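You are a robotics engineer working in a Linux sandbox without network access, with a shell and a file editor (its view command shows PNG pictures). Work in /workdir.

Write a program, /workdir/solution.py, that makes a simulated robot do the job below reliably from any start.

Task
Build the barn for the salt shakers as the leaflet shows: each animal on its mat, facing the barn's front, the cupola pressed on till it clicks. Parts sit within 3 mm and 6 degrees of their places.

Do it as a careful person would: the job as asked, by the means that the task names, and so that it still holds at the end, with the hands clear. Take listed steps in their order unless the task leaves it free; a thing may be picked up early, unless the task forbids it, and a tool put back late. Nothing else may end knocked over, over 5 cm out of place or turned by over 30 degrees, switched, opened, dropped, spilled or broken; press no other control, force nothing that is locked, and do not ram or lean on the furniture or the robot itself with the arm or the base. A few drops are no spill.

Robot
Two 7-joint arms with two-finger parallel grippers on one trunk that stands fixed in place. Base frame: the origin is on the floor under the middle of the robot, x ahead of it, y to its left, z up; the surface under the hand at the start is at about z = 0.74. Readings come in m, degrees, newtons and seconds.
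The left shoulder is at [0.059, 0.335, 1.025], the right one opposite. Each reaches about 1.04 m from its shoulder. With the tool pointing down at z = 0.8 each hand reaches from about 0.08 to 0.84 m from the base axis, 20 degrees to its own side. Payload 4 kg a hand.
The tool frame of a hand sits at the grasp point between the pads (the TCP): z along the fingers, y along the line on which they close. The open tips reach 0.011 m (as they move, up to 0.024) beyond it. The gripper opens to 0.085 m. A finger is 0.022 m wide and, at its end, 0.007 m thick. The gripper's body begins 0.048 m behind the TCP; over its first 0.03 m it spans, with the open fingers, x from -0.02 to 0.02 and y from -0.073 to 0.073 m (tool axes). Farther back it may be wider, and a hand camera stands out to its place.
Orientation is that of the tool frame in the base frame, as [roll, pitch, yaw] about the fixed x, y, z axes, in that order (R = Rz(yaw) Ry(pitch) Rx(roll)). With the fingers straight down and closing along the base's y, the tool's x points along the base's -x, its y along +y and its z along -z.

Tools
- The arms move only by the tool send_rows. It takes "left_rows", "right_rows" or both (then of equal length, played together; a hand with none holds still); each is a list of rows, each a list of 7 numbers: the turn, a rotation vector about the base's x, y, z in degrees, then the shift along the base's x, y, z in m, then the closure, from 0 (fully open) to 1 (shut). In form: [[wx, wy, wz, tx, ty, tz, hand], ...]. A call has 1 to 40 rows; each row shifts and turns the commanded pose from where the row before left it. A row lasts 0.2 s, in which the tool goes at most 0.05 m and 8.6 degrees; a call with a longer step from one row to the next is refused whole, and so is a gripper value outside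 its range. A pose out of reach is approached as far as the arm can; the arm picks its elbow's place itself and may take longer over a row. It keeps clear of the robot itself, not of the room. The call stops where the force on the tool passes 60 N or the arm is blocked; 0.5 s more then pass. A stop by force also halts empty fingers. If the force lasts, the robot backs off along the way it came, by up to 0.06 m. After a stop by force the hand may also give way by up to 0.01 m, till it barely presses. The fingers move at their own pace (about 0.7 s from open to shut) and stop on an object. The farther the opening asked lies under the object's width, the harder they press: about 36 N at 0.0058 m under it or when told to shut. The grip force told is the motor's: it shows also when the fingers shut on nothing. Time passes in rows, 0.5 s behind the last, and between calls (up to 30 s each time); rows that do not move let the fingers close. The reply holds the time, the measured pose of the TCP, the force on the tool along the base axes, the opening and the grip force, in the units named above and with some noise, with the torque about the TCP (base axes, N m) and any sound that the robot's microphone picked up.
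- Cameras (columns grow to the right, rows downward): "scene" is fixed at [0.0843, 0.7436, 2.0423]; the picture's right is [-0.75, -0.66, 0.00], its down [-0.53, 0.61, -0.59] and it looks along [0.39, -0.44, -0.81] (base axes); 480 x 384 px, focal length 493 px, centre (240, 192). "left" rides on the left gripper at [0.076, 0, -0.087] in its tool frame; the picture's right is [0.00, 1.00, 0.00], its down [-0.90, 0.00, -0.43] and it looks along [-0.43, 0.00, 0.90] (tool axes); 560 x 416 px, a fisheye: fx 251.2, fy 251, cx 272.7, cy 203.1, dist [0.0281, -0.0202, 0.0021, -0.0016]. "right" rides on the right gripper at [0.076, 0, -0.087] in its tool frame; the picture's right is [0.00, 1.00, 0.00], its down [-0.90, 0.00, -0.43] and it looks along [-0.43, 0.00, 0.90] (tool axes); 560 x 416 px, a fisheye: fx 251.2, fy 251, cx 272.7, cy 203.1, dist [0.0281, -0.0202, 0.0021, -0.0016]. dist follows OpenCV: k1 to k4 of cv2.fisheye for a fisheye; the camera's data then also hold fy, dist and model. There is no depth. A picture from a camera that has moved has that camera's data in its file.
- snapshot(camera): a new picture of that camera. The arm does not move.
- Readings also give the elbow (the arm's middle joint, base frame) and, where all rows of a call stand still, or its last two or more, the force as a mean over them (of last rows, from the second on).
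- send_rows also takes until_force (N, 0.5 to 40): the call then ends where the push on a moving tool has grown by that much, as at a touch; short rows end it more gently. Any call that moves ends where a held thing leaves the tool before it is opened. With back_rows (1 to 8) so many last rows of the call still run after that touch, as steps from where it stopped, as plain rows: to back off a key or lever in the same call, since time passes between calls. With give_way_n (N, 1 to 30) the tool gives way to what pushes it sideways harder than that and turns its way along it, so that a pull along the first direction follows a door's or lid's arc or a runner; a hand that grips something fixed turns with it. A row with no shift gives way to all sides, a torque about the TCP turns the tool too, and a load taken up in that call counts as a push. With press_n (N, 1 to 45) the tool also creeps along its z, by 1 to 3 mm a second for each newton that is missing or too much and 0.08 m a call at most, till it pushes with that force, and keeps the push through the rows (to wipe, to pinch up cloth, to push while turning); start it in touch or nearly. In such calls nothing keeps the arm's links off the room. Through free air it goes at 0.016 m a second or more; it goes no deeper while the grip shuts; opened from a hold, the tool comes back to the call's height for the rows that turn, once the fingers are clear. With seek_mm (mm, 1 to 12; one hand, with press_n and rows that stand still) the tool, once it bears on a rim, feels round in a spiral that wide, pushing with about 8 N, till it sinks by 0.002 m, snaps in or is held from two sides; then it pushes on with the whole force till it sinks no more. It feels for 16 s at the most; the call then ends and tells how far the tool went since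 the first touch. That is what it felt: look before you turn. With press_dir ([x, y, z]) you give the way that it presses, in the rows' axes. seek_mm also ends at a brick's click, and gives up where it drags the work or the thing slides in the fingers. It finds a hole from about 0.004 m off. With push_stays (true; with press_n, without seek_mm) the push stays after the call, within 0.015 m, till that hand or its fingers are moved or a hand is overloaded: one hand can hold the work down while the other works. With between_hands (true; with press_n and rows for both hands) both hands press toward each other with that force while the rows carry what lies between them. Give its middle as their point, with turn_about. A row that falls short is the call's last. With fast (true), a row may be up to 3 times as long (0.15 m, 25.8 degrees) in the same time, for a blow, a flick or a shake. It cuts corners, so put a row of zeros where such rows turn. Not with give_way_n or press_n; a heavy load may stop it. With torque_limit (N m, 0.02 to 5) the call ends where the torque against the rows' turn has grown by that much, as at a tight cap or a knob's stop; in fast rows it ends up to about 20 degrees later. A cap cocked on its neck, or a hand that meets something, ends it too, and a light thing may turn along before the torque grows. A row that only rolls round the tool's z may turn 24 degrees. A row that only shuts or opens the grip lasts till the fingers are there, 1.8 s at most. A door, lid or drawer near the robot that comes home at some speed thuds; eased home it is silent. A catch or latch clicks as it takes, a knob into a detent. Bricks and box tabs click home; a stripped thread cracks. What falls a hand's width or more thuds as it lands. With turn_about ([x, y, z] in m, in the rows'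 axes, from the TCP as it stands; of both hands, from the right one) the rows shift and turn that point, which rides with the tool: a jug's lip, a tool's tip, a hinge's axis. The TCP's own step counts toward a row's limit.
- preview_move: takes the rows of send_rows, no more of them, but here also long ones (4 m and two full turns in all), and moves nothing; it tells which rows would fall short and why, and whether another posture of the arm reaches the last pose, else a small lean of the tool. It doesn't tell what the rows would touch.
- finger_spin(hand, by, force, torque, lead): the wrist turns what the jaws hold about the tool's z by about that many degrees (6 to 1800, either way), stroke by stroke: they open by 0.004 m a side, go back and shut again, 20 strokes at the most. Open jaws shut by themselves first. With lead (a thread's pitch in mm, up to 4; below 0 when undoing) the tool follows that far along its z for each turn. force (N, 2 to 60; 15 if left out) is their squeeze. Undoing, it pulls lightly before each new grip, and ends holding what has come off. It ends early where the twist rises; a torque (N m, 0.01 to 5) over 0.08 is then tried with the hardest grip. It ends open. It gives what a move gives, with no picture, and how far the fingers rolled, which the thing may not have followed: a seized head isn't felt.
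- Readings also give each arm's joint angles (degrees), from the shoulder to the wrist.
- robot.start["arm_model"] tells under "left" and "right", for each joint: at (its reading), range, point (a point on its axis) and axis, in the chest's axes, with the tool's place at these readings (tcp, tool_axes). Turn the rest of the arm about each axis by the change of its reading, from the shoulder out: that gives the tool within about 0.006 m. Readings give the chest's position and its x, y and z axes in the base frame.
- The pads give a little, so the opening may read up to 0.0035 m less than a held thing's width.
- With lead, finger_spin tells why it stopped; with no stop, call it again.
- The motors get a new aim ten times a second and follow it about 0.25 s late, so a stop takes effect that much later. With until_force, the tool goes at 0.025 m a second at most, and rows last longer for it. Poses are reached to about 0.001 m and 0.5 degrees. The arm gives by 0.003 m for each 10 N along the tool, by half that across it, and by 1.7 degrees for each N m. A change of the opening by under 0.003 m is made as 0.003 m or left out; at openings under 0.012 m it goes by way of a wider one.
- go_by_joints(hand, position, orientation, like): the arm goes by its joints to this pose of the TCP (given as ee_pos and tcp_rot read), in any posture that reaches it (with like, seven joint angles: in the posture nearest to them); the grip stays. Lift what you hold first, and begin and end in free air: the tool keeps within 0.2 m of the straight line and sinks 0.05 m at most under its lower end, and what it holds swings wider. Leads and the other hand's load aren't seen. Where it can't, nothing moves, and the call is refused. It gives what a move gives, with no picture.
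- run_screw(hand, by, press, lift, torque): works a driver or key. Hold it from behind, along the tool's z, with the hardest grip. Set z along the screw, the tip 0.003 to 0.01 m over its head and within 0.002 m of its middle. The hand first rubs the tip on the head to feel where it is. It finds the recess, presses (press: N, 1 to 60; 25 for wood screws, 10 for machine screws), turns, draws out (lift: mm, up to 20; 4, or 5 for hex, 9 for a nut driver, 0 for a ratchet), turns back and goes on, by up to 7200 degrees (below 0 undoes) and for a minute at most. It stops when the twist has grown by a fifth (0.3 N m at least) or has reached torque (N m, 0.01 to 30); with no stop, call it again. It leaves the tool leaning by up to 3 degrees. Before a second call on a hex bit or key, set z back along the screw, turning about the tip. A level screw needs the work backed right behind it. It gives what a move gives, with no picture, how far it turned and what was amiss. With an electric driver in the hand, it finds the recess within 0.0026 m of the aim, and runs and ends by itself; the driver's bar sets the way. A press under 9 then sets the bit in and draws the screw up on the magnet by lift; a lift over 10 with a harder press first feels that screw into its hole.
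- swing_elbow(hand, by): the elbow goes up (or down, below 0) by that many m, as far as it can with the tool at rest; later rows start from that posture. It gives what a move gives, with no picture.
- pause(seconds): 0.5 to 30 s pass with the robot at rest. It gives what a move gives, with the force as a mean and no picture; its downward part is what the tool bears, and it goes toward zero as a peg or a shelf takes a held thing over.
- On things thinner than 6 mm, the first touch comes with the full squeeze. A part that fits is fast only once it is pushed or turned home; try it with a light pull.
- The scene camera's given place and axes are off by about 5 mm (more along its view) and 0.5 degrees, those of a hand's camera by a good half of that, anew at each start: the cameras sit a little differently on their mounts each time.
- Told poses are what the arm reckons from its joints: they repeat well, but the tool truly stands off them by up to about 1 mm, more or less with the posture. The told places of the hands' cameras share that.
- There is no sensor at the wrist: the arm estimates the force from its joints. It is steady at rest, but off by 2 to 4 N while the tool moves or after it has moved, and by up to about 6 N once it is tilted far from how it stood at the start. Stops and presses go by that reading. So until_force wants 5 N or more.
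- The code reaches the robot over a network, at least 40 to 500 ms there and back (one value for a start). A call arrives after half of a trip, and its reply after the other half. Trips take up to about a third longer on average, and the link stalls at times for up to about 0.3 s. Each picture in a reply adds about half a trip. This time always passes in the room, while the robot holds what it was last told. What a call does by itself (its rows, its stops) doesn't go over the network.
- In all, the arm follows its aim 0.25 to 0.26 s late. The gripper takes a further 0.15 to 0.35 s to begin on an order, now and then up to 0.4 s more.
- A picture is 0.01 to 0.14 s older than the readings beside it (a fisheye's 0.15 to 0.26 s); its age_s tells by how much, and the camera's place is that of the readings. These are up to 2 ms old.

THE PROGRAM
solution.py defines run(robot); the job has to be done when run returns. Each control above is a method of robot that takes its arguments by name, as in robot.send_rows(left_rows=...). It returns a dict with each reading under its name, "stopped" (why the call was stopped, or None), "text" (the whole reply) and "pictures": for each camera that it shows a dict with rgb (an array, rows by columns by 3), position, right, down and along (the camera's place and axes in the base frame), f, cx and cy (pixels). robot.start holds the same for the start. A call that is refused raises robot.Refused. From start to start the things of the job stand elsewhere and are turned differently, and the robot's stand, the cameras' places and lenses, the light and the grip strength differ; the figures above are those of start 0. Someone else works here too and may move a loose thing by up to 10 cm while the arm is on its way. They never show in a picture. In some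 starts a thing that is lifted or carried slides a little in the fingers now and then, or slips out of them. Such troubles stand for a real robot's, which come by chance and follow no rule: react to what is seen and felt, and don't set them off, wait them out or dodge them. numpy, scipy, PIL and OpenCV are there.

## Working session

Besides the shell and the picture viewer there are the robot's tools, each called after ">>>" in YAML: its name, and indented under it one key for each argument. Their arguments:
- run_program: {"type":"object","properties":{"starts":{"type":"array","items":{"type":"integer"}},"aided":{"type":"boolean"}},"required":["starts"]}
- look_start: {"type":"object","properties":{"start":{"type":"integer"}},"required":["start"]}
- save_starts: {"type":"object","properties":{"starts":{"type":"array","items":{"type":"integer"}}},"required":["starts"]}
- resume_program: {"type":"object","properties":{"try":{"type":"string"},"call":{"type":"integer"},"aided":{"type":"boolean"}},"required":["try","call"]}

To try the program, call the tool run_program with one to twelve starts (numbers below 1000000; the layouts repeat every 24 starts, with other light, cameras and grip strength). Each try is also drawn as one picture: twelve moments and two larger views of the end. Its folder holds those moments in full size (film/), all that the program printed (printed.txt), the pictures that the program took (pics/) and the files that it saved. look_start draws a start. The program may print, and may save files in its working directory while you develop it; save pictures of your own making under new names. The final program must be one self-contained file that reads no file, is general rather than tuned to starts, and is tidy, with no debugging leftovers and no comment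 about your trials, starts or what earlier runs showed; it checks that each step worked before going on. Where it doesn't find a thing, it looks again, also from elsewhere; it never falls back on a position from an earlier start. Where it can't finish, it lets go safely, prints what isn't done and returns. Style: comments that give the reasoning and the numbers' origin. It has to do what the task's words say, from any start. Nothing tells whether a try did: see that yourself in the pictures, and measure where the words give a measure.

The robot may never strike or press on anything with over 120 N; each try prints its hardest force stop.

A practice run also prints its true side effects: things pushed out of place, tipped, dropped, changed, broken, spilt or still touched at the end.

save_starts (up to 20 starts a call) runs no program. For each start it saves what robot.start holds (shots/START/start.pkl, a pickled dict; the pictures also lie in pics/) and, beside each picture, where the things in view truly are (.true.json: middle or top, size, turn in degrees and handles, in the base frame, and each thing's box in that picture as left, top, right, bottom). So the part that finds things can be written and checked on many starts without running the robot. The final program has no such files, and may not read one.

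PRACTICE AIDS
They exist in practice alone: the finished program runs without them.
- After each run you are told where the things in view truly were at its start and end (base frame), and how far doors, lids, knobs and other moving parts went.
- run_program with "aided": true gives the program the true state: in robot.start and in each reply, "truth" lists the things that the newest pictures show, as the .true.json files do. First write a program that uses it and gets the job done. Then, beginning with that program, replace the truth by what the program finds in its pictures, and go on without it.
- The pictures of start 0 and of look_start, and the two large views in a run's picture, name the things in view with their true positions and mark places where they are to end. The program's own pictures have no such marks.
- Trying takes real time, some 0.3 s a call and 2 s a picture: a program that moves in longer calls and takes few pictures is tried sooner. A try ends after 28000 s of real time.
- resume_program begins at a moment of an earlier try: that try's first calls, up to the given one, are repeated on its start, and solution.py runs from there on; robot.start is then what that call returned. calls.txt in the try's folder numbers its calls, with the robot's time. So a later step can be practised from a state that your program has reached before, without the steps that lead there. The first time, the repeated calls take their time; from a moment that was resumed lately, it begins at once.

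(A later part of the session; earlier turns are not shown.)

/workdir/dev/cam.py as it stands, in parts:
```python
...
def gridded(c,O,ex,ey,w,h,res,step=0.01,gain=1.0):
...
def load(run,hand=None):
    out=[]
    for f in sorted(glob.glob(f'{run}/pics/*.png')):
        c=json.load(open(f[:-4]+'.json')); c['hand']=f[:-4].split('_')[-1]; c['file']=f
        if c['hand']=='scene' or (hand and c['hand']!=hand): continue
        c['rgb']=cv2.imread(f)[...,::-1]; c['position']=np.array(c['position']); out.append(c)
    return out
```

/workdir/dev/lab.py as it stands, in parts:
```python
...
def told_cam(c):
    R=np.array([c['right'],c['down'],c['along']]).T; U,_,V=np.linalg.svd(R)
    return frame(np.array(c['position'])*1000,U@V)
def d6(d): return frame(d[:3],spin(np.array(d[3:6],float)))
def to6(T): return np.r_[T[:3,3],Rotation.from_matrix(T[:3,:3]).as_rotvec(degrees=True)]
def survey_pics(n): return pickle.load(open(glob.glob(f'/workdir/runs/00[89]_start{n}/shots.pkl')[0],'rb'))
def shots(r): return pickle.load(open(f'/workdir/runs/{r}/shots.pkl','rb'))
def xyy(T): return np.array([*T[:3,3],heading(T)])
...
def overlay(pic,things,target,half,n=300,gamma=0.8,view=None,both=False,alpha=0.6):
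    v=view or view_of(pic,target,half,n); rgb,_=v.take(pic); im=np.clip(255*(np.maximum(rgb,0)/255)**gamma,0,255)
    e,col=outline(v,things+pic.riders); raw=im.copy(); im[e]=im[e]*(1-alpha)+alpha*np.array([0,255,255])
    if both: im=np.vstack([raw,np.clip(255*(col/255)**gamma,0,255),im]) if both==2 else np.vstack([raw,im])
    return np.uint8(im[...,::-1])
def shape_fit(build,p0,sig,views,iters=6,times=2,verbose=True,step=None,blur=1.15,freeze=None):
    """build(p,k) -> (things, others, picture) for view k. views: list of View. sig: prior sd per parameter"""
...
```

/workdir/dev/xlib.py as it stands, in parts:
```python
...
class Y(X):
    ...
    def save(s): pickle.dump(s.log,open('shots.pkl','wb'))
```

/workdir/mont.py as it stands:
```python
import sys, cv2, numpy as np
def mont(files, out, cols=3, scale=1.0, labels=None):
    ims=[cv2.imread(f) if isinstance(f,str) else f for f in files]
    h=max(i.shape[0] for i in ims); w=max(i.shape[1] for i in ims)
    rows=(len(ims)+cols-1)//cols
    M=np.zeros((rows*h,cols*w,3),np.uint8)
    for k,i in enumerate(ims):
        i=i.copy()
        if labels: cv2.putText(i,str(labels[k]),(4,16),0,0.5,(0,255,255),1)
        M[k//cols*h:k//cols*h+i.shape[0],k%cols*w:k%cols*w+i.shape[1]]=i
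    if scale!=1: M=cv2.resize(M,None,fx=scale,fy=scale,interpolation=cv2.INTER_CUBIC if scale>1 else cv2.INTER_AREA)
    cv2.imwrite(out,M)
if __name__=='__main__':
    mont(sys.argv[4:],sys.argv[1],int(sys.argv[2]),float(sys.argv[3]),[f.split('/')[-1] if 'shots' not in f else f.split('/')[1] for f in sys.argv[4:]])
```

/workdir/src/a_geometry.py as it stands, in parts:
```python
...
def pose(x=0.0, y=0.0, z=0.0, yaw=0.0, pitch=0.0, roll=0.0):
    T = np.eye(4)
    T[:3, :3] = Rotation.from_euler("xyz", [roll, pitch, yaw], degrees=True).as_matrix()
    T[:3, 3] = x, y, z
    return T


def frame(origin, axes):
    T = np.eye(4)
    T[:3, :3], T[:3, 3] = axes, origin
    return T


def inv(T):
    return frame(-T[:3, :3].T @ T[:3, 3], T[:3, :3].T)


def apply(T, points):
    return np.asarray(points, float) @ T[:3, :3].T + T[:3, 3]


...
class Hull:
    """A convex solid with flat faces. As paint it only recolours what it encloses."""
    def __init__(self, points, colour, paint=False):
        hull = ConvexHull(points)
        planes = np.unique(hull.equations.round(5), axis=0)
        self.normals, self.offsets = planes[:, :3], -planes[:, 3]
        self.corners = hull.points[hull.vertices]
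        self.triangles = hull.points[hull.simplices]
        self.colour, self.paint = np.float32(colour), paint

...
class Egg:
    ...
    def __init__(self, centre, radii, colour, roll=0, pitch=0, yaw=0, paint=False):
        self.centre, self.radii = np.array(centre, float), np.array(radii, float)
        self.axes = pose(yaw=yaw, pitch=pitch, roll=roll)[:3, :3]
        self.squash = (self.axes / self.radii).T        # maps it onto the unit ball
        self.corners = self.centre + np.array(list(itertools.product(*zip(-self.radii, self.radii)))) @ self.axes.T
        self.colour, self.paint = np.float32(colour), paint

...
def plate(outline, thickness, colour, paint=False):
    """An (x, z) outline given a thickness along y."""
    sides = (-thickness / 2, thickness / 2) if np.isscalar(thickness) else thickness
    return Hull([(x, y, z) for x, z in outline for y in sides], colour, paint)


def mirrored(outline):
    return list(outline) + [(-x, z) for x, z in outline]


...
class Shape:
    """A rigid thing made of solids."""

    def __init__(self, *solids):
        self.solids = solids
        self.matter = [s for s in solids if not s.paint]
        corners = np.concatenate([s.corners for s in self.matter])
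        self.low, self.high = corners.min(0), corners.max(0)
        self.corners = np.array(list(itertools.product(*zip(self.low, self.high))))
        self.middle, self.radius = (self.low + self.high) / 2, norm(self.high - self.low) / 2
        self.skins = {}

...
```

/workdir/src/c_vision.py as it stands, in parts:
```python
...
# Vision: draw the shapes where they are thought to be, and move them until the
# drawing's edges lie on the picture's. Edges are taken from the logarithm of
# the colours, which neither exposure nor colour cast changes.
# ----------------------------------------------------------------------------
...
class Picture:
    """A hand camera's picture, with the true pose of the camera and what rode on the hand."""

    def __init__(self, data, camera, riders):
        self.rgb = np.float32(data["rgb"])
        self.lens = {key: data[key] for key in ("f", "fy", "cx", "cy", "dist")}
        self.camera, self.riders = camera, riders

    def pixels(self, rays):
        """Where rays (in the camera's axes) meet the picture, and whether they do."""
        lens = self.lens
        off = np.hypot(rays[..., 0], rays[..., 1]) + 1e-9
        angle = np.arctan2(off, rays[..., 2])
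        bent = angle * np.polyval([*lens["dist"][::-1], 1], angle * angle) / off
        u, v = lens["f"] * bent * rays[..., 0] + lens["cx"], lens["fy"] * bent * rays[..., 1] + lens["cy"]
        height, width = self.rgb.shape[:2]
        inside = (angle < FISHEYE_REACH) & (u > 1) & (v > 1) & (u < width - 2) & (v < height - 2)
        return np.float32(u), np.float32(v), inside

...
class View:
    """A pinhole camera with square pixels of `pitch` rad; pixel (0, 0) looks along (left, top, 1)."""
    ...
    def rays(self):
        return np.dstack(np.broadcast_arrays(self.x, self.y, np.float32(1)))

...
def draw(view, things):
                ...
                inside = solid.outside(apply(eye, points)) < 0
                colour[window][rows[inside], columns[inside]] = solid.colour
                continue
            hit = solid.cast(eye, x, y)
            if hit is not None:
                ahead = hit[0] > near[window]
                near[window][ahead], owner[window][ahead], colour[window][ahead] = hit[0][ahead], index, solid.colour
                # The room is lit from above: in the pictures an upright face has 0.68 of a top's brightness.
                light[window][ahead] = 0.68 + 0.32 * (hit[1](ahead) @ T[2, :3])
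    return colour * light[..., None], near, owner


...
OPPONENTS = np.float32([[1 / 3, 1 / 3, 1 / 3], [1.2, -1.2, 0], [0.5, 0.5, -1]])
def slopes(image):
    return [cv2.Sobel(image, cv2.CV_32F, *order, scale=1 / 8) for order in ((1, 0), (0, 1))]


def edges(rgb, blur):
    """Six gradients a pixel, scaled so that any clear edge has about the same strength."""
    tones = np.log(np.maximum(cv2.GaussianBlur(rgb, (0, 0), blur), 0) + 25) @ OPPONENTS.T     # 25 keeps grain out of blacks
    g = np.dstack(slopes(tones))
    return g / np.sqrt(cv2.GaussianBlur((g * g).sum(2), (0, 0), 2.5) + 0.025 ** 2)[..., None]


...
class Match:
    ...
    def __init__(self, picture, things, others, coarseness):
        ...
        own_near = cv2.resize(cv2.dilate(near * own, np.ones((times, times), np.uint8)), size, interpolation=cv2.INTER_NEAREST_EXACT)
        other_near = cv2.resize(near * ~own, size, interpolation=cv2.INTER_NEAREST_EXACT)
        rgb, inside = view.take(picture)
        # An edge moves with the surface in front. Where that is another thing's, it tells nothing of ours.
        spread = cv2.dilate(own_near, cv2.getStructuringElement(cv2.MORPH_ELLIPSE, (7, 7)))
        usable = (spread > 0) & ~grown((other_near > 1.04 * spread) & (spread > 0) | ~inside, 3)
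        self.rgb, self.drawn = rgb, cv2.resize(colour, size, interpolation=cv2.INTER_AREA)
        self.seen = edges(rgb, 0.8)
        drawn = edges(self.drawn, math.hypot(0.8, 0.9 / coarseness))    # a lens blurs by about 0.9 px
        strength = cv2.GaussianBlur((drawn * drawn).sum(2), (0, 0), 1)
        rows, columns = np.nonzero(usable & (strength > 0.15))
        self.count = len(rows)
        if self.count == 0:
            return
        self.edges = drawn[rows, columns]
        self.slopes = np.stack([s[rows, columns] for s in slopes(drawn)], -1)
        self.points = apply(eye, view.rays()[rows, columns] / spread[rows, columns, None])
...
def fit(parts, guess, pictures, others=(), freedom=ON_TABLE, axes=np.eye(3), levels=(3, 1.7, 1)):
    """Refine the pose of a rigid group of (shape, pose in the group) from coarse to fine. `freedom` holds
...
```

View /workdir/v/a.png

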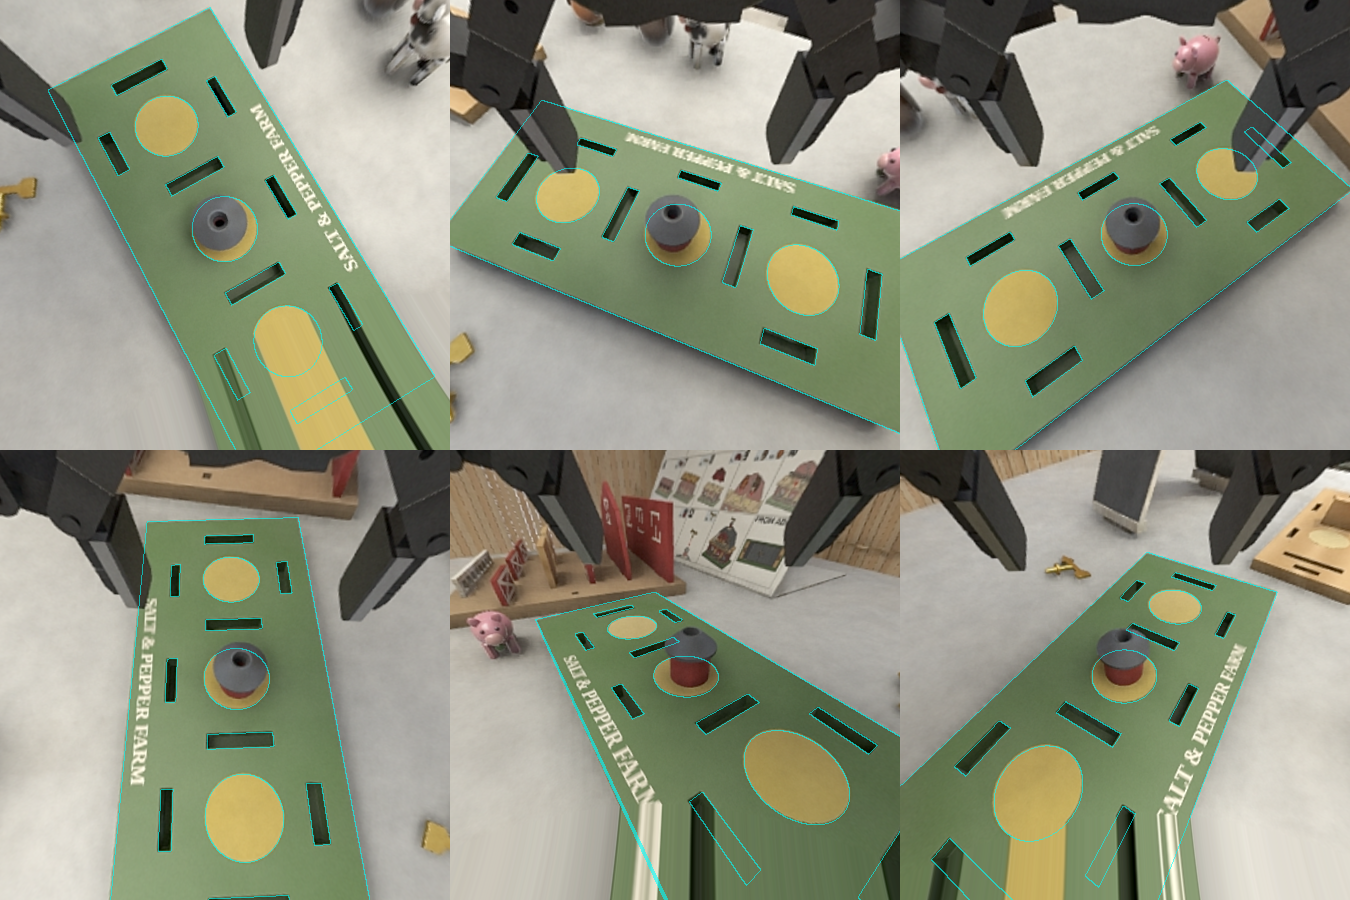

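```bash
cd /workdir && cat > dev/grip0.py <<'E'
# parametrised gripper for fitting
GP=dict(pad_in=42.6,pad_out=49.6,pad_lo=-26.5,pad_hi=11,pad_x=11, bk_out=55.8,bk_x=7.5,bk_hi=5,
        sp_r=6,sp_x=17.5,sp_r2=6,sp_x2=19.5, cp_r=5.5,cp_r2=6,cp_x=13.5, fo_x=9,fo_lo=-46,
        p_top=-66,p_x=30,p_y=12,p_v=-68.5,p2_y=18,p2_z=-69,p2_y0=12, b_y=33,b_z=-86,b_x=37,b_y0=15,b_z0=-74)
def gripper_p(width,g):
    reach=37+(width-85.2)/2; rise=math.sqrt(37**2+44**2-reach**2); dy,dz=reach-37,rise-44
    a=math.atan2(37,44)-math.atan2(reach,rise)
    elbow=(30.6+31.5*math.cos(a)+4.1*math.sin(a),-83.5+31.5*math.sin(a)-4.1*math.cos(a))
    inner,outer=(50.2+dy,-33.5+dz),(68.2+dy,-40+dz)
    S=[]
    for s in (-1,1):
        def link(*ends): return Hull([(sx*x,s*(c[0]+r*math.cos(t)),c[1]+r*math.sin(t)) for c,r,x in ends for t in np.arange(12)*math.pi/6 for sx in (-1,1)],BLACK)
        def bx(x,y0,y1,z0,z1): return box(2*x,(s*(y0+dy),s*(y1+dy)),(z0+dz,z1+dz),BLACK)
        S+=[bx(g['pad_x'],g['pad_in'],g['pad_out'],g['pad_lo'],g['pad_hi']),bx(g['bk_x'],48,g['bk_out'],-35,g['bk_hi']),
            bx(g['fo_x'],50,68,g['fo_lo'],-33),
            link((inner,g['sp_r'],g['sp_x']),((13.2,-77.5),g['sp_r2'],g['sp_x2'])),link((outer,g['cp_r'],g['cp_x']),(elbow,g['cp_r2'],g['cp_x'])),
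            link((elbow,6,11),((30.6,-83.5),7,11)),
            Hull([(x,s*y,z) for x in (-g['p_x'],g['p_x']) for y,z in ((0,g['p_v']),(g['p_y']*0.6,g['p_top']),(g['p_y'],g['p_top']),(g['p_y'],-90),(0,-90))],BLACK)]
    S+=[Hull([(x,s*y,z) for s in (-1,1) for x in (-g['p_x'],g['p_x']) for y,z in ((g['p2_y0'],g['p2_z']),(g['p2_y'],g['p2_z']-5),(g['b_y'],g['b_z']),(g['b_y'],-130))],BLACK)]
    return Shape(*S)
MOUNT=frame((76.4,0,-87),np.array([[0,1,0],[-math.cos(math.radians(25.5)),0,-math.sin(math.radians(25.5))],[-math.sin(math.radians(25.5)),0,math.cos(math.radians(25.5))]]).T)
_gc={}
def mkpic(c,corr=np.eye(4),g=None):
    T=told_cam(c); w=round(c.get('width',0.0852)*1000)
    if g is None:
        if w not in _gc: _gc[w]=gripper_p(85.2 if w==85 else w,GP)
        G=_gc[w]
    else: G=g
    return Picture(c,T@corr,[(G,T@inv(MOUNT))])
from scipy.optimize import least_squares
def handeye(cams,obs,B0,wz=1.0,nuis=None):
    "cams: told camera poses; obs: thing pose in the camera frame"
    P=np.array([[80,0,0],[-80,0,0],[0,50,0],[0,-50,0]])
    def res(p):
        C=d6(p[:6]); B=pose(p[6],p[7],p[8],p[9])
        return np.concatenate([(apply(T@C@o,P)-apply(B,P)).ravel() for T,o in zip(cams,obs)])
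    r=least_squares(res,np.r_[np.zeros(6),xyy(B0)],loss='soft_l1',f_scale=0.3)
    return r.x,res(r.x).reshape(len(cams),4,3)
E
cat > t.py <<'E'
exec(open('dev/lab.py').read()); exec(open('dev/grip0.py').read())
L=shots('006_start15')
B=pose(560,-45,760,-84); C=np.eye(4)
idx=[i for i in range(50) if i%10>=2]
for it in range(2):
    cams=[];obs=[];sc=[]
    for i in idx:
        p=mkpic(L[i],C); f=fit([(BASE,np.eye(4))],B,[p],freedom=(30,30,30,2,2,30)); cams.append(told_cam(L[i])); obs.append(inv(p.camera)@f.pose); sc.append(f.score)
    x,r=handeye(cams,obs,B); C=d6(x[:6]); B=pose(*x[6:]); print(x,np.mean(sc),r.std((0,1)))
print(r.mean(1).reshape(5,8,3).mean(0)); print(r.mean(1).reshape(5,8,3).std(0))
np.save('dev/c15r.npy',x)
v=View(np.eye(4),1/300,-1.6,0,960,420)
ims=[]
for c in (L[42],L[41]):
    p=mkpic(c,C); v.eye=p.camera@pose(roll=-15); v=View(v.eye,1/350,-2,-0.3,1400,450); ims.append(overlay(p,[],None,None,view=v,gamma=0.5))
mont(ims,'v/a.png',1)
E
python3 t.py
```

```text
[  2.86   0.51  -1.28  -0.32   0.05   0.24 560.16 -44.81 759.75 -84.05] 0.8155123 [0.19 0.2  0.32]
[  2.85   0.47  -1.27  -0.33   0.05   0.24 560.16 -44.8  759.73 -84.04] 0.81692636 [0.19 0.2  0.33]
[[ 0.15  0.01  0.43]
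 [-0.04 -0.17  0.06]
 [ 0.05  0.03 -0.04]
 [ 0.1   0.11 -0.09]
 [ 0.1   0.04  0.14]
 [-0.24 -0.1   0.19]
 [ 0.08  0.01 -0.24]
 [-0.25  0.15 -0.19]]
[[0.07 0.06 0.13]
 [0.07 0.09 0.09]
 [0.09 0.14 0.11]
 [0.06 0.18 0.12]
 [0.18 0.22 0.18]
 [0.11 0.08 0.08]
 [0.07 0.28 0.05]
 [0.13 0.16 0.09]]
```

View /workdir/v/a.png

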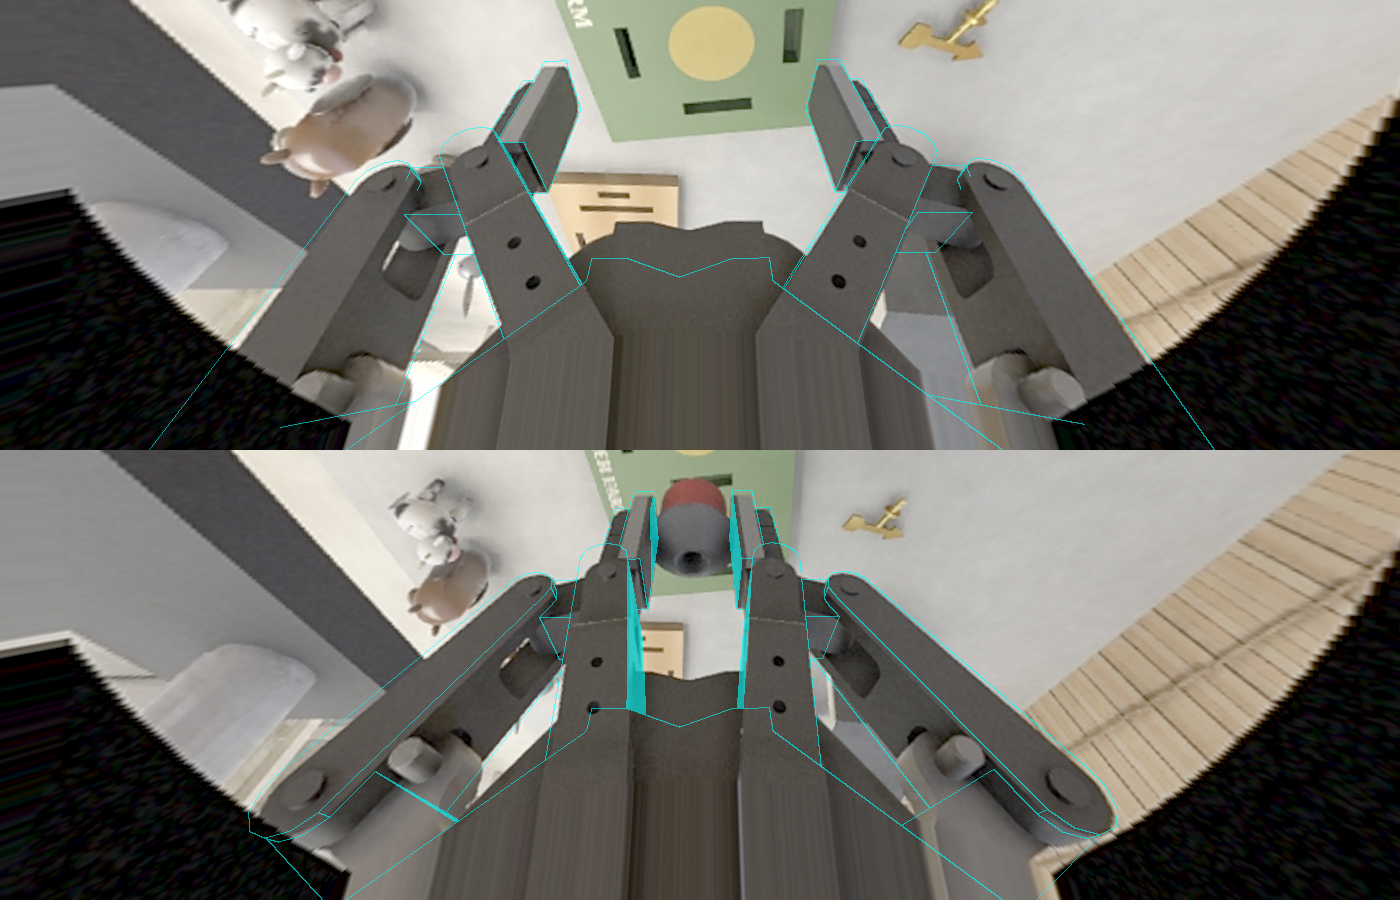

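```bash
cd /workdir && cat > t.py <<'E'
exec(open('dev/lab.py').read()); exec(open('dev/grip0.py').read())
sys.path.insert(0,'dev'); import cam
L=shots('006_start15'); C=d6(np.load('dev/c15r.npy'))
ims=[]
def asdict(c,T):
    o=dict(c); o['position']=T[:3,3]/1000; o['right'],o['down'],o['along']=T[:3,:3].T; return o
c=dict(L[42]); c['rgb']=np.uint8(np.median([L[i]['rgb'] for i in (0,10,20,30,40,42,43,44,45,32,33,34,35)],0)); c['rgb']=np.uint8(255*(c['rgb']/255)**0.6)
c=asdict(c,MOUNT@C)
for x,O,w,h in ((0.030,(0,-0.066),0.09,0.04),(0.0175,(0.04,-0.05),0.08,0.07),(0.0135,(0.055,-0.05),0.07,0.07)):
    ims.append(cam.gridded(c,[x,*O],[0,1,0],[0,0,1],w,h,0.000125,step=0.005))
mont(ims,'v/a.png',3)
E
python3 t.py
```

```text
(no output)
```

View /workdir/v/a.png

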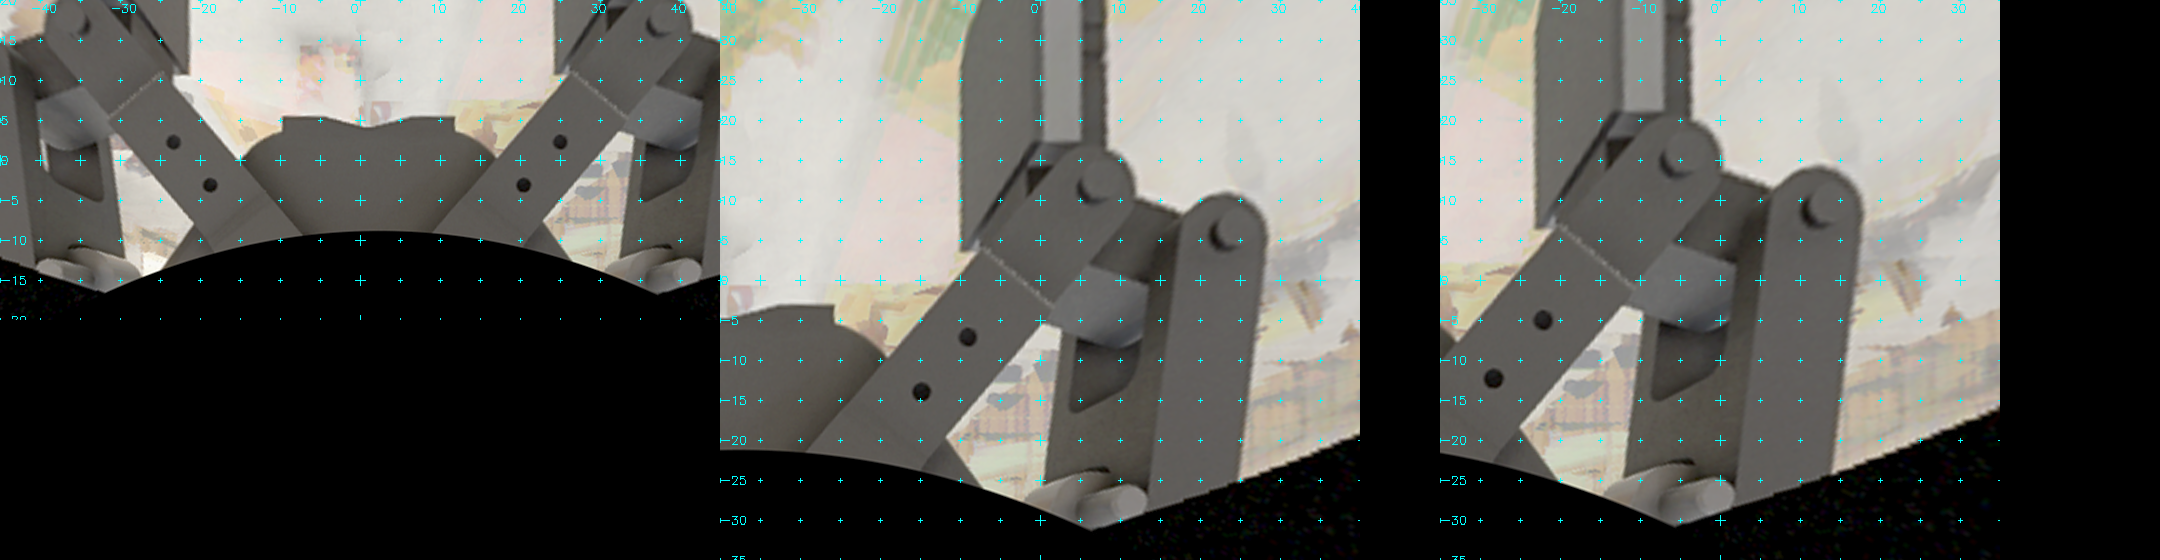

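```bash
cd /workdir && python3 - <<'E'
s=open('dev/grip0.py').read()
a=s.index('GP=dict'); b=s.index('MOUNT=')
s=s[:a]+'''GP=dict(pad_in=42.6,pad_out=49.6,pad_lo=-26.5,pad_hi=10.5,pad_x=11, bk_out=55.8,bk_x=7.5,bk_hi=5,
        sp_r=6,sp_x=13.5,sp_r2=6,sp_x2=17.5,sp_t=0.27,sp_rm=6, cp_r=5.5,cp_r2=6,cp_x=13.5, fo_x=9,fo_lo=-47,fo_hi=-33,fo_hi2=-35,
        p_top=-48.5,p_x=9,p_y=15.4,p_v=-50.5,p_vy=8,s_z=-51,s_y2=20,s_z2=-53.5,b_y=27,b_z=-68,b_y2=38,b_z2=-85,s_x=9,b_x=9,h1=0.52,h2=0.68)
def gripper_p(width,g):
    reach=37+(width-85.2)/2; rise=math.sqrt(37**2+44**2-reach**2); dy,dz=reach-37,rise-44
    a=math.atan2(37,44)-math.atan2(reach,rise)
    elbow=(30.6+31.5*math.cos(a)+4.1*math.sin(a),-83.5+31.5*math.sin(a)-4.1*math.cos(a))
    inner,outer=np.array((50.2+dy,-33.5+dz)),(68.2+dy,-40+dz); root=np.array((13.2,-77.5))
    S=[]
    for s in (-1,1):
        def link(*ends): return Hull([(sx*x,s*(c[0]+r*math.cos(t)),c[1]+r*math.sin(t)) for c,r,x in ends for t in np.arange(16)*math.pi/8 for sx in (-1,1)],BLACK)
        def bx(x,y0,y1,z0,z1): return box(2*x,(s*(y0+dy),s*(y1+dy)),(z0+dz,z1+dz),BLACK)
        def prism(x,pts): return Hull([(sx*x,s*y,z) for sx in (-1,1) for y,z in pts],BLACK)
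        al=lambda t:inner+(root-inner)*t
        S+=[bx(g['pad_x'],g['pad_in'],g['pad_out'],g['pad_lo'],g['pad_hi']),bx(g['bk_x'],48,g['bk_out'],-35,g['bk_hi']),
            prism(g['fo_x'],[(y+dy,z+dz) for y,z in ((50,g['fo_hi']),(68,g['fo_hi2']),(68,g['fo_lo']),(46,g['fo_lo']))]),
            link((inner,g['sp_r'],g['sp_x']),(al(0.4),g['sp_r'],g['sp_x'])),
            link((al(g['sp_t']+0.1),g['sp_rm'],g['sp_x2']),(root,g['sp_r2'],g['sp_x2'])),link((outer,g['cp_r'],g['cp_x']),(elbow,g['cp_r2'],g['cp_x'])),
            link((elbow,6,11),((30.6,-83.5),7,11)),
            prism(g['p_x'],((0,g['p_v']),(g['p_vy'],g['p_top']),(g['p_y'],g['p_top']),(g['p_y'],-60),(0,-60))),
            prism(g['s_x'],((0,g['s_z']),(g['p_y'],g['s_z']),(g['s_y2'],g['s_z2']),(26,-60),(0,-60))),
            prism(g['b_x'],((0,-58),(20,-58),(g['b_y'],g['b_z']),(g['b_y2'],g['b_z2']),(0,-90)))]
    S+=[box(74,74,(-130,-86),BLACK)]
    return Shape(*S)
'''+s[b:]
open('dev/grip0.py','w').write(s)
E
cat > t.py <<'E'
exec(open('dev/lab.py').read()); exec(open('dev/grip0.py').read())
L=shots('006_start15'); C=d6(np.load('dev/c15r.npy'))
DOWN=pose(pitch=180)
def meanpic(cs):
    c=dict(cs[0]); c['rgb']=np.mean([x['rgb'] for x in cs],0); return c
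cs=[meanpic([L[i] for i in (0,10,20,30,40,42,43,44,45,32,33,34,35)])]; Cs=[to6(C)]
G=gripper_p(85.2,GP)
def calib(c,G):
    p=Picture(c,DOWN@MOUNT,[]); f=fit([(G,np.eye(4))],DOWN,[p],freedom=(3,3,3,1,1,1),levels=(8,4,2,1))
    return to6(inv(MOUNT)@inv(f.pose)@DOWN@MOUNT),f
allc=[]
for n in range(24):
    S=survey_pics(n)
    for h in ('left','right'):
        c=meanpic([x for x in S if x['hand']==h and x['tag']!='leaf']); d,f=calib(c,G); allc.append((n,h,c,d,f.score))
D=np.array([a[3] for a in allc]); print('mean',D.mean(0),'sd',D.std(0),'scores',np.sort([a[4] for a in allc])[[0,5,24,-1]])
print(calib(cs[0],G)[0],Cs[0])
pick=sorted(allc,key=lambda a:-np.abs(a[3][:3]).sum()*a[4]**4)[:8]
cs+=[a[2] for a in pick]; Cs+=[a[3] for a in pick]; print(np.array(Cs))
keys=list(GP); nk=len(keys)
sig=dict.fromkeys(keys,1.0); sig.update(pad_x=0.1,pad_in=0.3,sp_x=0.5,sp_x2=0.5,cp_x=0.5,sp_t=0,h1=0,h2=0,p_x=3,s_x=3,b_x=3,p_top=2,p_v=2,s_z=2,s_z2=2,b_z=2,b_z2=2,fo_lo=2,fo_hi=2,fo_hi2=2)
p0=np.r_[[GP[k] for k in keys],np.ravel(Cs)]; sg=np.r_[[sig[k] for k in keys],np.zeros(6),np.tile([2,2,2,1,1,1],8)]
st=np.r_[np.full(nk,0.15),np.tile([.1,.1,.1,.1,.1,.1],9)]
cache={}
def build(p,k,v):
    key=p[:nk].tobytes()
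    if key not in cache: cache[key]=gripper_p(85.2,dict(zip(keys,p[:nk])))
    d=d6(p[nk+6*k:nk+6*k+6])
    return [(cache[key],DOWN@MOUNT@inv(d)@inv(MOUNT))],[],pics[k],v
pics=[Picture(c,DOWN@MOUNT,[]) for c in cs]
v=View(DOWN@MOUNT@pose(roll=-25),1/200,-1.7,-0.5,680,220)
p,sd=shape_fit(build,p0,sg,[v]*9,iters=5,step=st,freeze=lambda i,k:i>=nk and (i-nk)//6!=k,blur=1.1)
g=dict(zip(keys,p[:nk].round(2).tolist())); print(g); print(sd[:nk]); print(p[nk:].reshape(-1,6)); pickle.dump(g,open('dev/gp.pkl','wb'))
G=gripper_p(85.2,g); D=np.array([calib(a[2],G)[0] for a in allc]); print('mean',D.mean(0),'sd',D.std(0)); print(calib(cs[0],G)[0],Cs[0])
v2=View(v.eye,1/400,-1.7,-0.5,1360,440)
mont([overlay(pics[k],build(p,k,v)[0],None,None,view=v2,gamma=0.5) for k in (0,3)],'v/a.png',1)
E
time python3 t.py
```

```text
mean [-0.2  -0.04  0.39 -0.23  0.11 -0.2 ] sd [1.78 1.93 3.89 0.84 0.39 0.35] scores [0.42 0.46 0.49 0.54]
[ 2.45 -1.33 -0.66 -1.15  0.2   0.38] [ 2.85  0.47 -1.27 -0.33  0.05  0.24]
[[ 2.85  0.47 -1.27 -0.33  0.05  0.24]
 [-1.03 -4.27 -3.61 -0.88  0.28 -0.22]
 [-1.15 -1.2   7.34 -1.3   1.21 -0.13]
 [ 0.03 -2.81  6.97 -1.3   1.16 -0.38]
 [-0.77  0.93  6.49 -1.19  0.65 -0.45]
 [ 0.7   3.75  5.32  1.14  0.28  0.18]
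 [-2.52 -1.56 -4.22  0.77 -0.08 -0.14]
 [-0.36 -2.37  4.62 -1.32  0.07  0.29]
 [-0.93  0.78  6.06  0.18 -0.25 -0.29]]
0 score 0.458 max step 4.00
1 score 0.510 max step 4.00
2 score 0.540 max step 4.00
3 score 0.562 max step 4.00
4 score 0.579 max step 3.61
{'pad_in': 42.57, 'pad_out': 49.17, 'pad_lo': -26.48, 'pad_hi': 10.93, 'pad_x': 10.98, 'bk_out': 55.88, 'bk_x': 7.22, 'bk_hi': 4.58, 'sp_r': 5.55, 'sp_x': 12.32, 'sp_r2': 6.2, 'sp_x2': 17.32, 'sp_t': 0.27, 'sp_rm': 5.89, 'cp_r': 5.8, 'cp_r2': 6.53, 'cp_x': 12.05, 'fo_x': 9.65, 'fo_lo': -45.48, 'fo_hi': -30.2, 'fo_hi2': -36.24, 'p_top': -47.79, 'p_x': 9.17, 'p_y': 15.66, 'p_v': -49.91, 'p_vy': 8.03, 's_z': -50.84, 's_y2': 20.37, 's_z2': -53.1, 'b_y': 27.0, 'b_z': -68.0, 'b_y2': 38.0, 'b_z2': -85.0, 's_x': 10.14, 'b_x': 7.68, 'h1': 0.52, 'h2': 0.68}
[0.07 0.25 0.25 0.22 0.09 0.24 0.29 0.49 0.12 0.13 0.13 0.23 0.   0.06 0.06 0.12 0.07 0.25 0.17 0.48 0.37 0.11 0.17 0.12 0.15 0.4  0.29 0.34 0.27 1.   2.   1.   2.   0.41 1.04 0.   0.  ]
[[ 2.85  0.47 -1.27 -0.33  0.05  0.24]
 [-0.92 -3.18 -3.33 -0.69  0.18 -0.26]
 [ 0.81  0.03  7.94 -0.68  0.37  0.14]
 [ 1.77 -1.59  7.53 -0.58  0.41 -0.14]
 [ 0.39  1.96  7.44 -0.47  0.11 -0.32]
 [ 0.78  2.51  5.64  0.6   0.25  0.21]
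 [-2.45 -2.34 -4.22  0.6  -0.13 -0.15]
 [-0.29 -0.94  4.62 -0.96  0.02  0.28]
 [-1.92  0.7   6.98  0.03  0.24  0.02]]
mean [-0.1   0.01  0.77 -0.26  0.1  -0.03] sd [1.83 1.6  3.88 0.19 0.16 0.18]
[ 2.48  0.38 -0.78 -0.43  0.11  0.29] [ 2.85  0.47 -1.27 -0.33  0.05  0.24]
real	2m17.093s
user	2m17.202s
sys	0m1.926s
```

View /workdir/v/a.png

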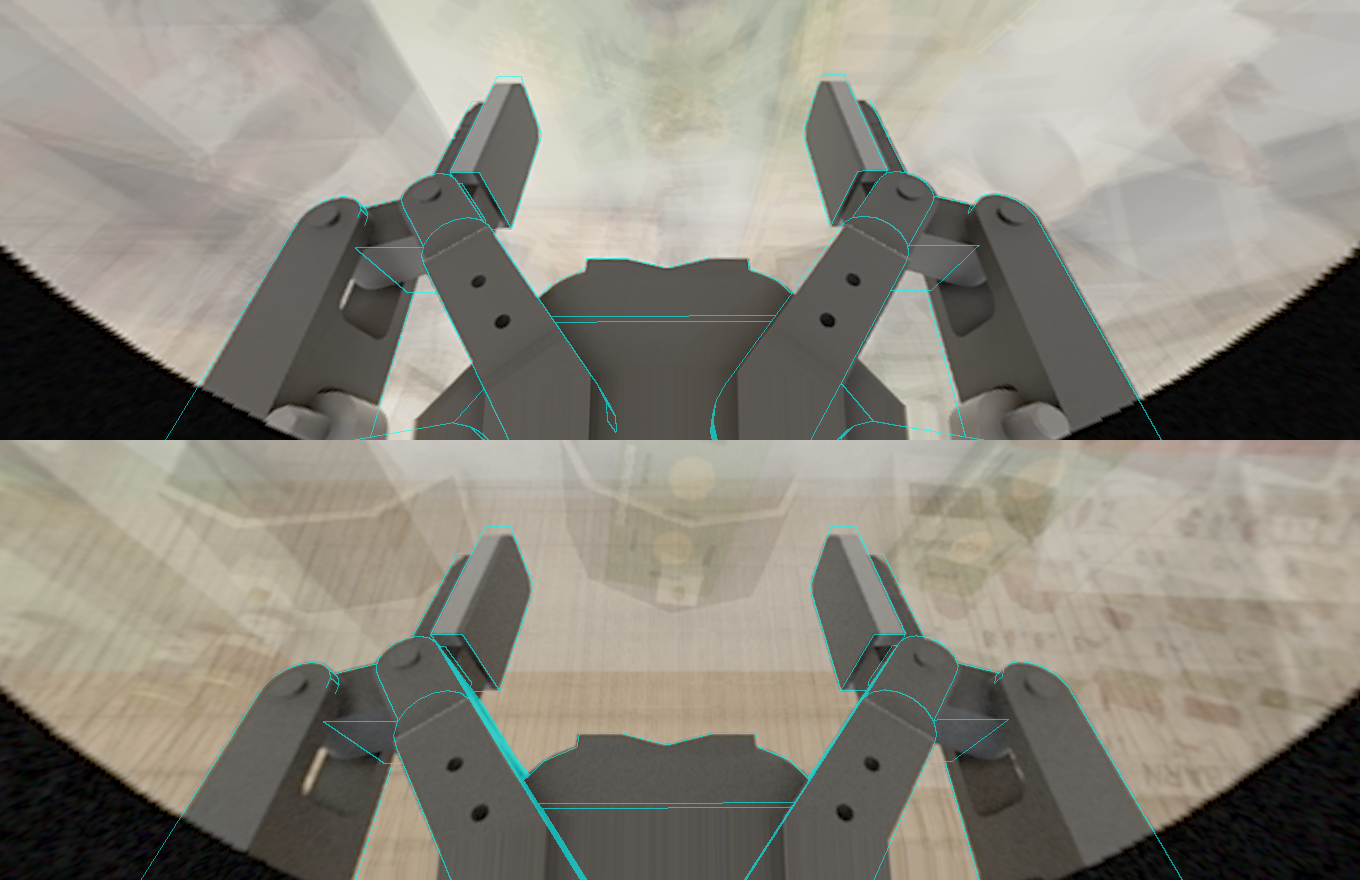

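```bash
cd /workdir && python3 - <<'E'
s=open('src/c_vision.py').read()
s=s.replace('''    tones = np.log(np.maximum(cv2.GaussianBlur(rgb, (0, 0), blur), 0) + 25) @ OPPONENTS.T     # 25 keeps grain out of blacks
    g = np.dstack(slopes(tones))
''','''    level = cv2.blur(cv2.blur(rgb, (21, 21)), (21, 21)) + 25       # the 25 keeps grain out of the blacks
    g = np.dstack([(s / level) @ OPPONENTS.T for s in slopes(cv2.GaussianBlur(rgb, (0, 0), blur))])
''')
s=s.replace('''Edges are taken from the logarithm of
# the colours, which neither exposure nor colour cast changes.''','''Edges are taken relative to the colours
# around them, so that neither exposure nor colour cast changes them.''')
s=s.replace('''                light[window][ahead] = 0.68 + 0.32 * (hit[1](ahead) @ T[2, :3])''','''                light[window][ahead] = 0.68 + 0.32 * (hit[1](ahead) @ T[2, :3]) if shape.shaded else 1''')
s=s.replace('''    def __init__(self, data, camera, riders):''','''    def __init__(self, data, camera, riders, blur=0.9):''').replace("self.camera, self.riders = camera, riders","self.camera, self.riders, self.blur = camera, riders, blur")
s=s.replace("math.hypot(0.8, 0.9 / coarseness))    # a lens blurs by about 0.9 px","math.hypot(0.8, picture.blur / (pitch * picture.lens[\"f\"])))")
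open('src/c_vision.py','w').write(s)
s=open('src/a_geometry.py').read()
s=s.replace('''    def __init__(self, *solids):
        self.solids = solids''','''    def __init__(self, *solids, shaded=True):
        self.solids, self.shaded = solids, shaded''')
open('src/a_geometry.py','w').write(s)
s=open('dev/grip0.py').read()
s=s.replace("return Shape(*S)","return Shape(*S,shaded=False)")
s=s.replace("bx(g['pad_x'],g['pad_in'],g['pad_out'],g['pad_lo'],g['pad_hi']),","plate(mirrored([(g['pad_x'],g['pad_lo']+dz),(g['pad_x'],g['pad_hi']-g['h1']+dz),(g['pad_x']-g['h1'],g['pad_hi']+dz)]),(s*(g['pad_in']+dy),s*(g['pad_out']+dy)),BLACK),")
s=s.replace("def mkpic","GP.update(pickle.load(open('/workdir/dev/gp.pkl','rb')))\ndef mkpic")
open('dev/grip0.py','w').write(s)
import pickle
g=pickle.load(open('dev/gp.pkl','rb')); g.update(h1=1.5,b_y=33,b_z=-66,b_y2=45,b_z2=-85); pickle.dump(g,open('dev/gp.pkl','wb'))
E
cat > t.py <<'E'
exec(open('dev/lab.py').read()); exec(open('dev/grip0.py').read())
L=shots('006_start15')
x=np.load('dev/c15r.npy'); C=d6(x); B=pose(*x[6:])
idx=[i for i in range(30,50) if i%10>=2]
def trial(dx=0,dy=0,df=0,blur=0.7):
    cams=[];obs=[];sc=[]
    for i in idx:
        p=mkpic(L[i],C); p.blur=blur; p.lens['cx']+=dx; p.lens['cy']+=dy; p.lens['f']+=df; p.lens['fy']+=df
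        f=fit([(BASE,np.eye(4))],B,[p],freedom=(30,30,30,2,2,30),levels=(1.5,1)); cams.append(told_cam(L[i])); obs.append(inv(p.camera)@f.pose); sc.append(f.score)
    y,r=handeye(cams,obs,B); print((dx,dy,df,blur),y,'%.4f'%np.mean(sc),r.std((0,1)).round(3).tolist())
for a in ((0,0,0,.3),(0,0,0,.6),(0,0,0,.9),(-1,-1),(1,1),(-1,1),(1,-1),(0,0,1.5),(0,0,-1.5)): trial(*a)
E
time python3 t.py
```

```text
(0, 0, 0, 0.3) [  2.95   0.45  -1.26  -0.31  -0.     0.31 560.18 -44.72 759.61 -84.12] 0.8220 [0.173, 0.154, 0.288]
(0, 0, 0, 0.6) [  2.95   0.45  -1.28  -0.31   0.     0.31 560.18 -44.72 759.63 -84.12] 0.8301 [0.174, 0.155, 0.289]
(0, 0, 0, 0.9) [  2.95   0.47  -1.29  -0.31  -0.     0.31 560.17 -44.72 759.66 -84.12] 0.8328 [0.18, 0.157, 0.291]
(-1, -1, 0, 0.7) [  2.86   0.26  -1.24  -0.13  -0.2    0.29 560.16 -44.72 759.64 -84.11] 0.8319 [0.178, 0.158, 0.286]
(1, 1, 0, 0.7) [  3.04   0.65  -1.33  -0.5    0.2    0.32 560.18 -44.73 759.65 -84.12] 0.8320 [0.188, 0.166, 0.322]
(-1, 1, 0, 0.7) [  2.87   0.66  -1.33  -0.49  -0.21   0.29 560.18 -44.72 759.65 -84.13] 0.8310 [0.191, 0.166, 0.317]
(1, -1, 0, 0.7) [  3.05   0.26  -1.24  -0.13   0.21   0.32 560.17 -44.72 759.64 -84.11] 0.8325 [0.172, 0.158, 0.287]
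(0, 0, 1.5, 0.7) [  2.99   0.32  -2.4   -0.34  -0.01   0.31 560.17 -44.72 759.48 -84.13] 0.8297 [0.18, 0.162, 0.339]
(0, 0, -1.5, 0.7) [  2.93   0.6   -0.18  -0.28   0.     0.31 560.19 -44.72 759.83 -84.13] 0.8325 [0.187, 0.179, 0.276]
real	0m16.178s
user	0m15.646s
sys	0m0.780s
```

```bash
cd /workdir && python3 - <<'E'
s=open('src/c_vision.py').read()
s=s.replace('''lens["f"] * bent * rays[..., 0] + lens["cx"], lens["fy"] * bent * rays[..., 1] + lens["cy"]''','''lens["f"] * bent * rays[..., 0] + lens["cx"] - 0.5, lens["fy"] * bent * rays[..., 1] + lens["cy"] - 0.5''')
open('src/c_vision.py','w').write(s)
E
cat > t.py <<'E'
exec(open('dev/lab.py').read()); exec(open('dev/grip0.py').read())
L=shots('006_start15'); x=np.load('dev/c15r.npy'); C=d6(x); B=pose(*x[6:])
cams=[];obs=[]
for i in [i for i in range(50) if i%10>=2]:
    p=mkpic(L[i],C); f=fit([(BASE,np.eye(4))],B,[p],freedom=(30,30,30,2,2,30),levels=(1.5,1)); cams.append(told_cam(L[i])); obs.append(inv(p.camera)@f.pose)
x,r=handeye(cams,obs,B); C=d6(x[:6]); print(x); np.save('dev/c15r.npy',x)
DOWN=pose(pitch=180)
def meanpic(cs):
    c=dict(cs[0]); c['rgb']=np.mean([x['rgb'] for x in cs],0); return c
cs=[meanpic([L[i] for i in (0,10,20,30,40,42,43,44,45,32,33,34,35)])]; Cs=[to6(C)]
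G=gripper_p(85.2,GP)
def calib(c,G):
    p=Picture(c,DOWN@MOUNT,[]); f=fit([(G,np.eye(4))],DOWN,[p],freedom=(3,3,3,1,1,1),levels=(8,4,2,1))
    return to6(inv(MOUNT)@inv(f.pose)@DOWN@MOUNT),f
allc=[]
for n in range(24):
    S=survey_pics(n)
    for h in ('left','right'):
        c=meanpic([x for x in S if x['hand']==h and x['tag']!='leaf']); d,f=calib(c,G); allc.append((n,h,c,d,f.score))
pick=sorted(allc,key=lambda a:-np.abs(a[3][:3]).sum()*a[4]**4)[:6]
cs+=[a[2] for a in pick]; Cs+=[a[3] for a in pick]
keys=list(GP); nk=len(keys)
sig=dict.fromkeys(keys,1.0); sig.update(pad_x=0.1,pad_in=0.3,sp_x=0.5,sp_x2=0.5,cp_x=0.5,sp_t=0,h1=1,h2=0,p_x=3,s_x=3,b_x=0,b_y=2,b_y2=2,b_z=0,b_z2=0,p_top=2,p_v=2,s_z=2,s_z2=2,fo_lo=2,fo_hi=2,fo_hi2=2)
p0=np.r_[[GP[k] for k in keys],np.ravel(Cs)]; sg=np.r_[[sig[k] for k in keys],np.zeros(6),np.tile([2,2,2,1,1,1],6)]
st=np.r_[np.full(nk,0.2),np.tile([.1,.1,.15,.1,.1,.1],7)]
cache={}
def build(p,k,v):
    key=p[:nk].tobytes()
    if key not in cache: cache[key]=gripper_p(85.2,dict(zip(keys,p[:nk])))
    d=d6(p[nk+6*k:nk+6*k+6])
    return [(cache[key],DOWN@MOUNT@inv(d)@inv(MOUNT))],[],pics[k],v
pics=[Picture(c,DOWN@MOUNT,[]) for c in cs]
v=View(DOWN@MOUNT@pose(roll=-25),1/200,-1.7,-0.5,680,220)
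p,sd=shape_fit(build,p0,sg,[v]*7,iters=7,step=st,freeze=lambda i,k:i>=nk and (i-nk)//6!=k,blur=1.1)
g=dict(zip(keys,p[:nk].round(2).tolist())); print(g); pickle.dump(g,open('dev/gp.pkl','wb'))
G=gripper_p(85.2,g); R=[calib(a[2],G) for a in allc]; D=np.array([r[0] for r in R]); print('mean',D.mean(0),'sd',D.std(0),np.sort([r[1].score for r in R])[[0,5,24,-1]],R[0][1].doubt); print(calib(cs[0],G)[0],Cs[0])
pickle.dump({(a[0],a[1]):d for a,d in zip(allc,D)},open('dev/calib.pkl','wb'))
v2=View(v.eye,1/400,-1.7,-0.5,1360,440)
mont([overlay(pics[k],build(p,k,v)[0],None,None,view=v2,gamma=0.5) for k in (0,)],'v/a.png',1)
E
time python3 t.py
```

```text
[  2.85   0.4   -1.27  -0.23  -0.07   0.26 560.17 -44.79 759.68 -84.07]
0 score 0.841 max step 4.00
1 score 0.860 max step 3.29
2 score 0.864 max step 3.07
3 score 0.866 max step 2.52
4 score 0.868 max step 1.48
5 score 0.870 max step 2.33
6 score 0.871 max step 2.36
{'pad_in': 42.66, 'pad_out': 49.25, 'pad_lo': -26.14, 'pad_hi': 11.09, 'pad_x': 10.92, 'bk_out': 56.0, 'bk_x': 7.13, 'bk_hi': 4.6, 'sp_r': 5.73, 'sp_x': 12.15, 'sp_r2': 5.92, 'sp_x2': 17.33, 'sp_t': 0.27, 'sp_rm': 5.95, 'cp_r': 5.86, 'cp_r2': 6.12, 'cp_x': 12.01, 'fo_x': 9.23, 'fo_lo': -41.86, 'fo_hi': -29.33, 'fo_hi2': -35.81, 'p_top': -47.21, 'p_x': 8.01, 'p_y': 15.95, 'p_v': -49.39, 'p_vy': 8.18, 's_z': -51.28, 's_y2': 20.15, 's_z2': -53.44, 'b_y': 31.97, 'b_z': -66.0, 'b_y2': 44.62, 'b_z2': -85.0, 's_x': 10.87, 'b_x': 7.68, 'h1': 3.03, 'h2': 0.68}
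mean [-0.12  0.09  0.67  0.    0.   -0.  ] sd [1.84 1.61 3.93 0.19 0.16 0.18] [0.82 0.88 0.91 0.94] [0.11 0.06 0.06 0.07 0.13 0.06]
[ 2.46  0.53 -0.93 -0.14  0.01  0.32] [ 2.85  0.4  -1.27 -0.23 -0.07  0.26]
real	1m57.255s
user	1m57.589s
sys	0m2.003s
```

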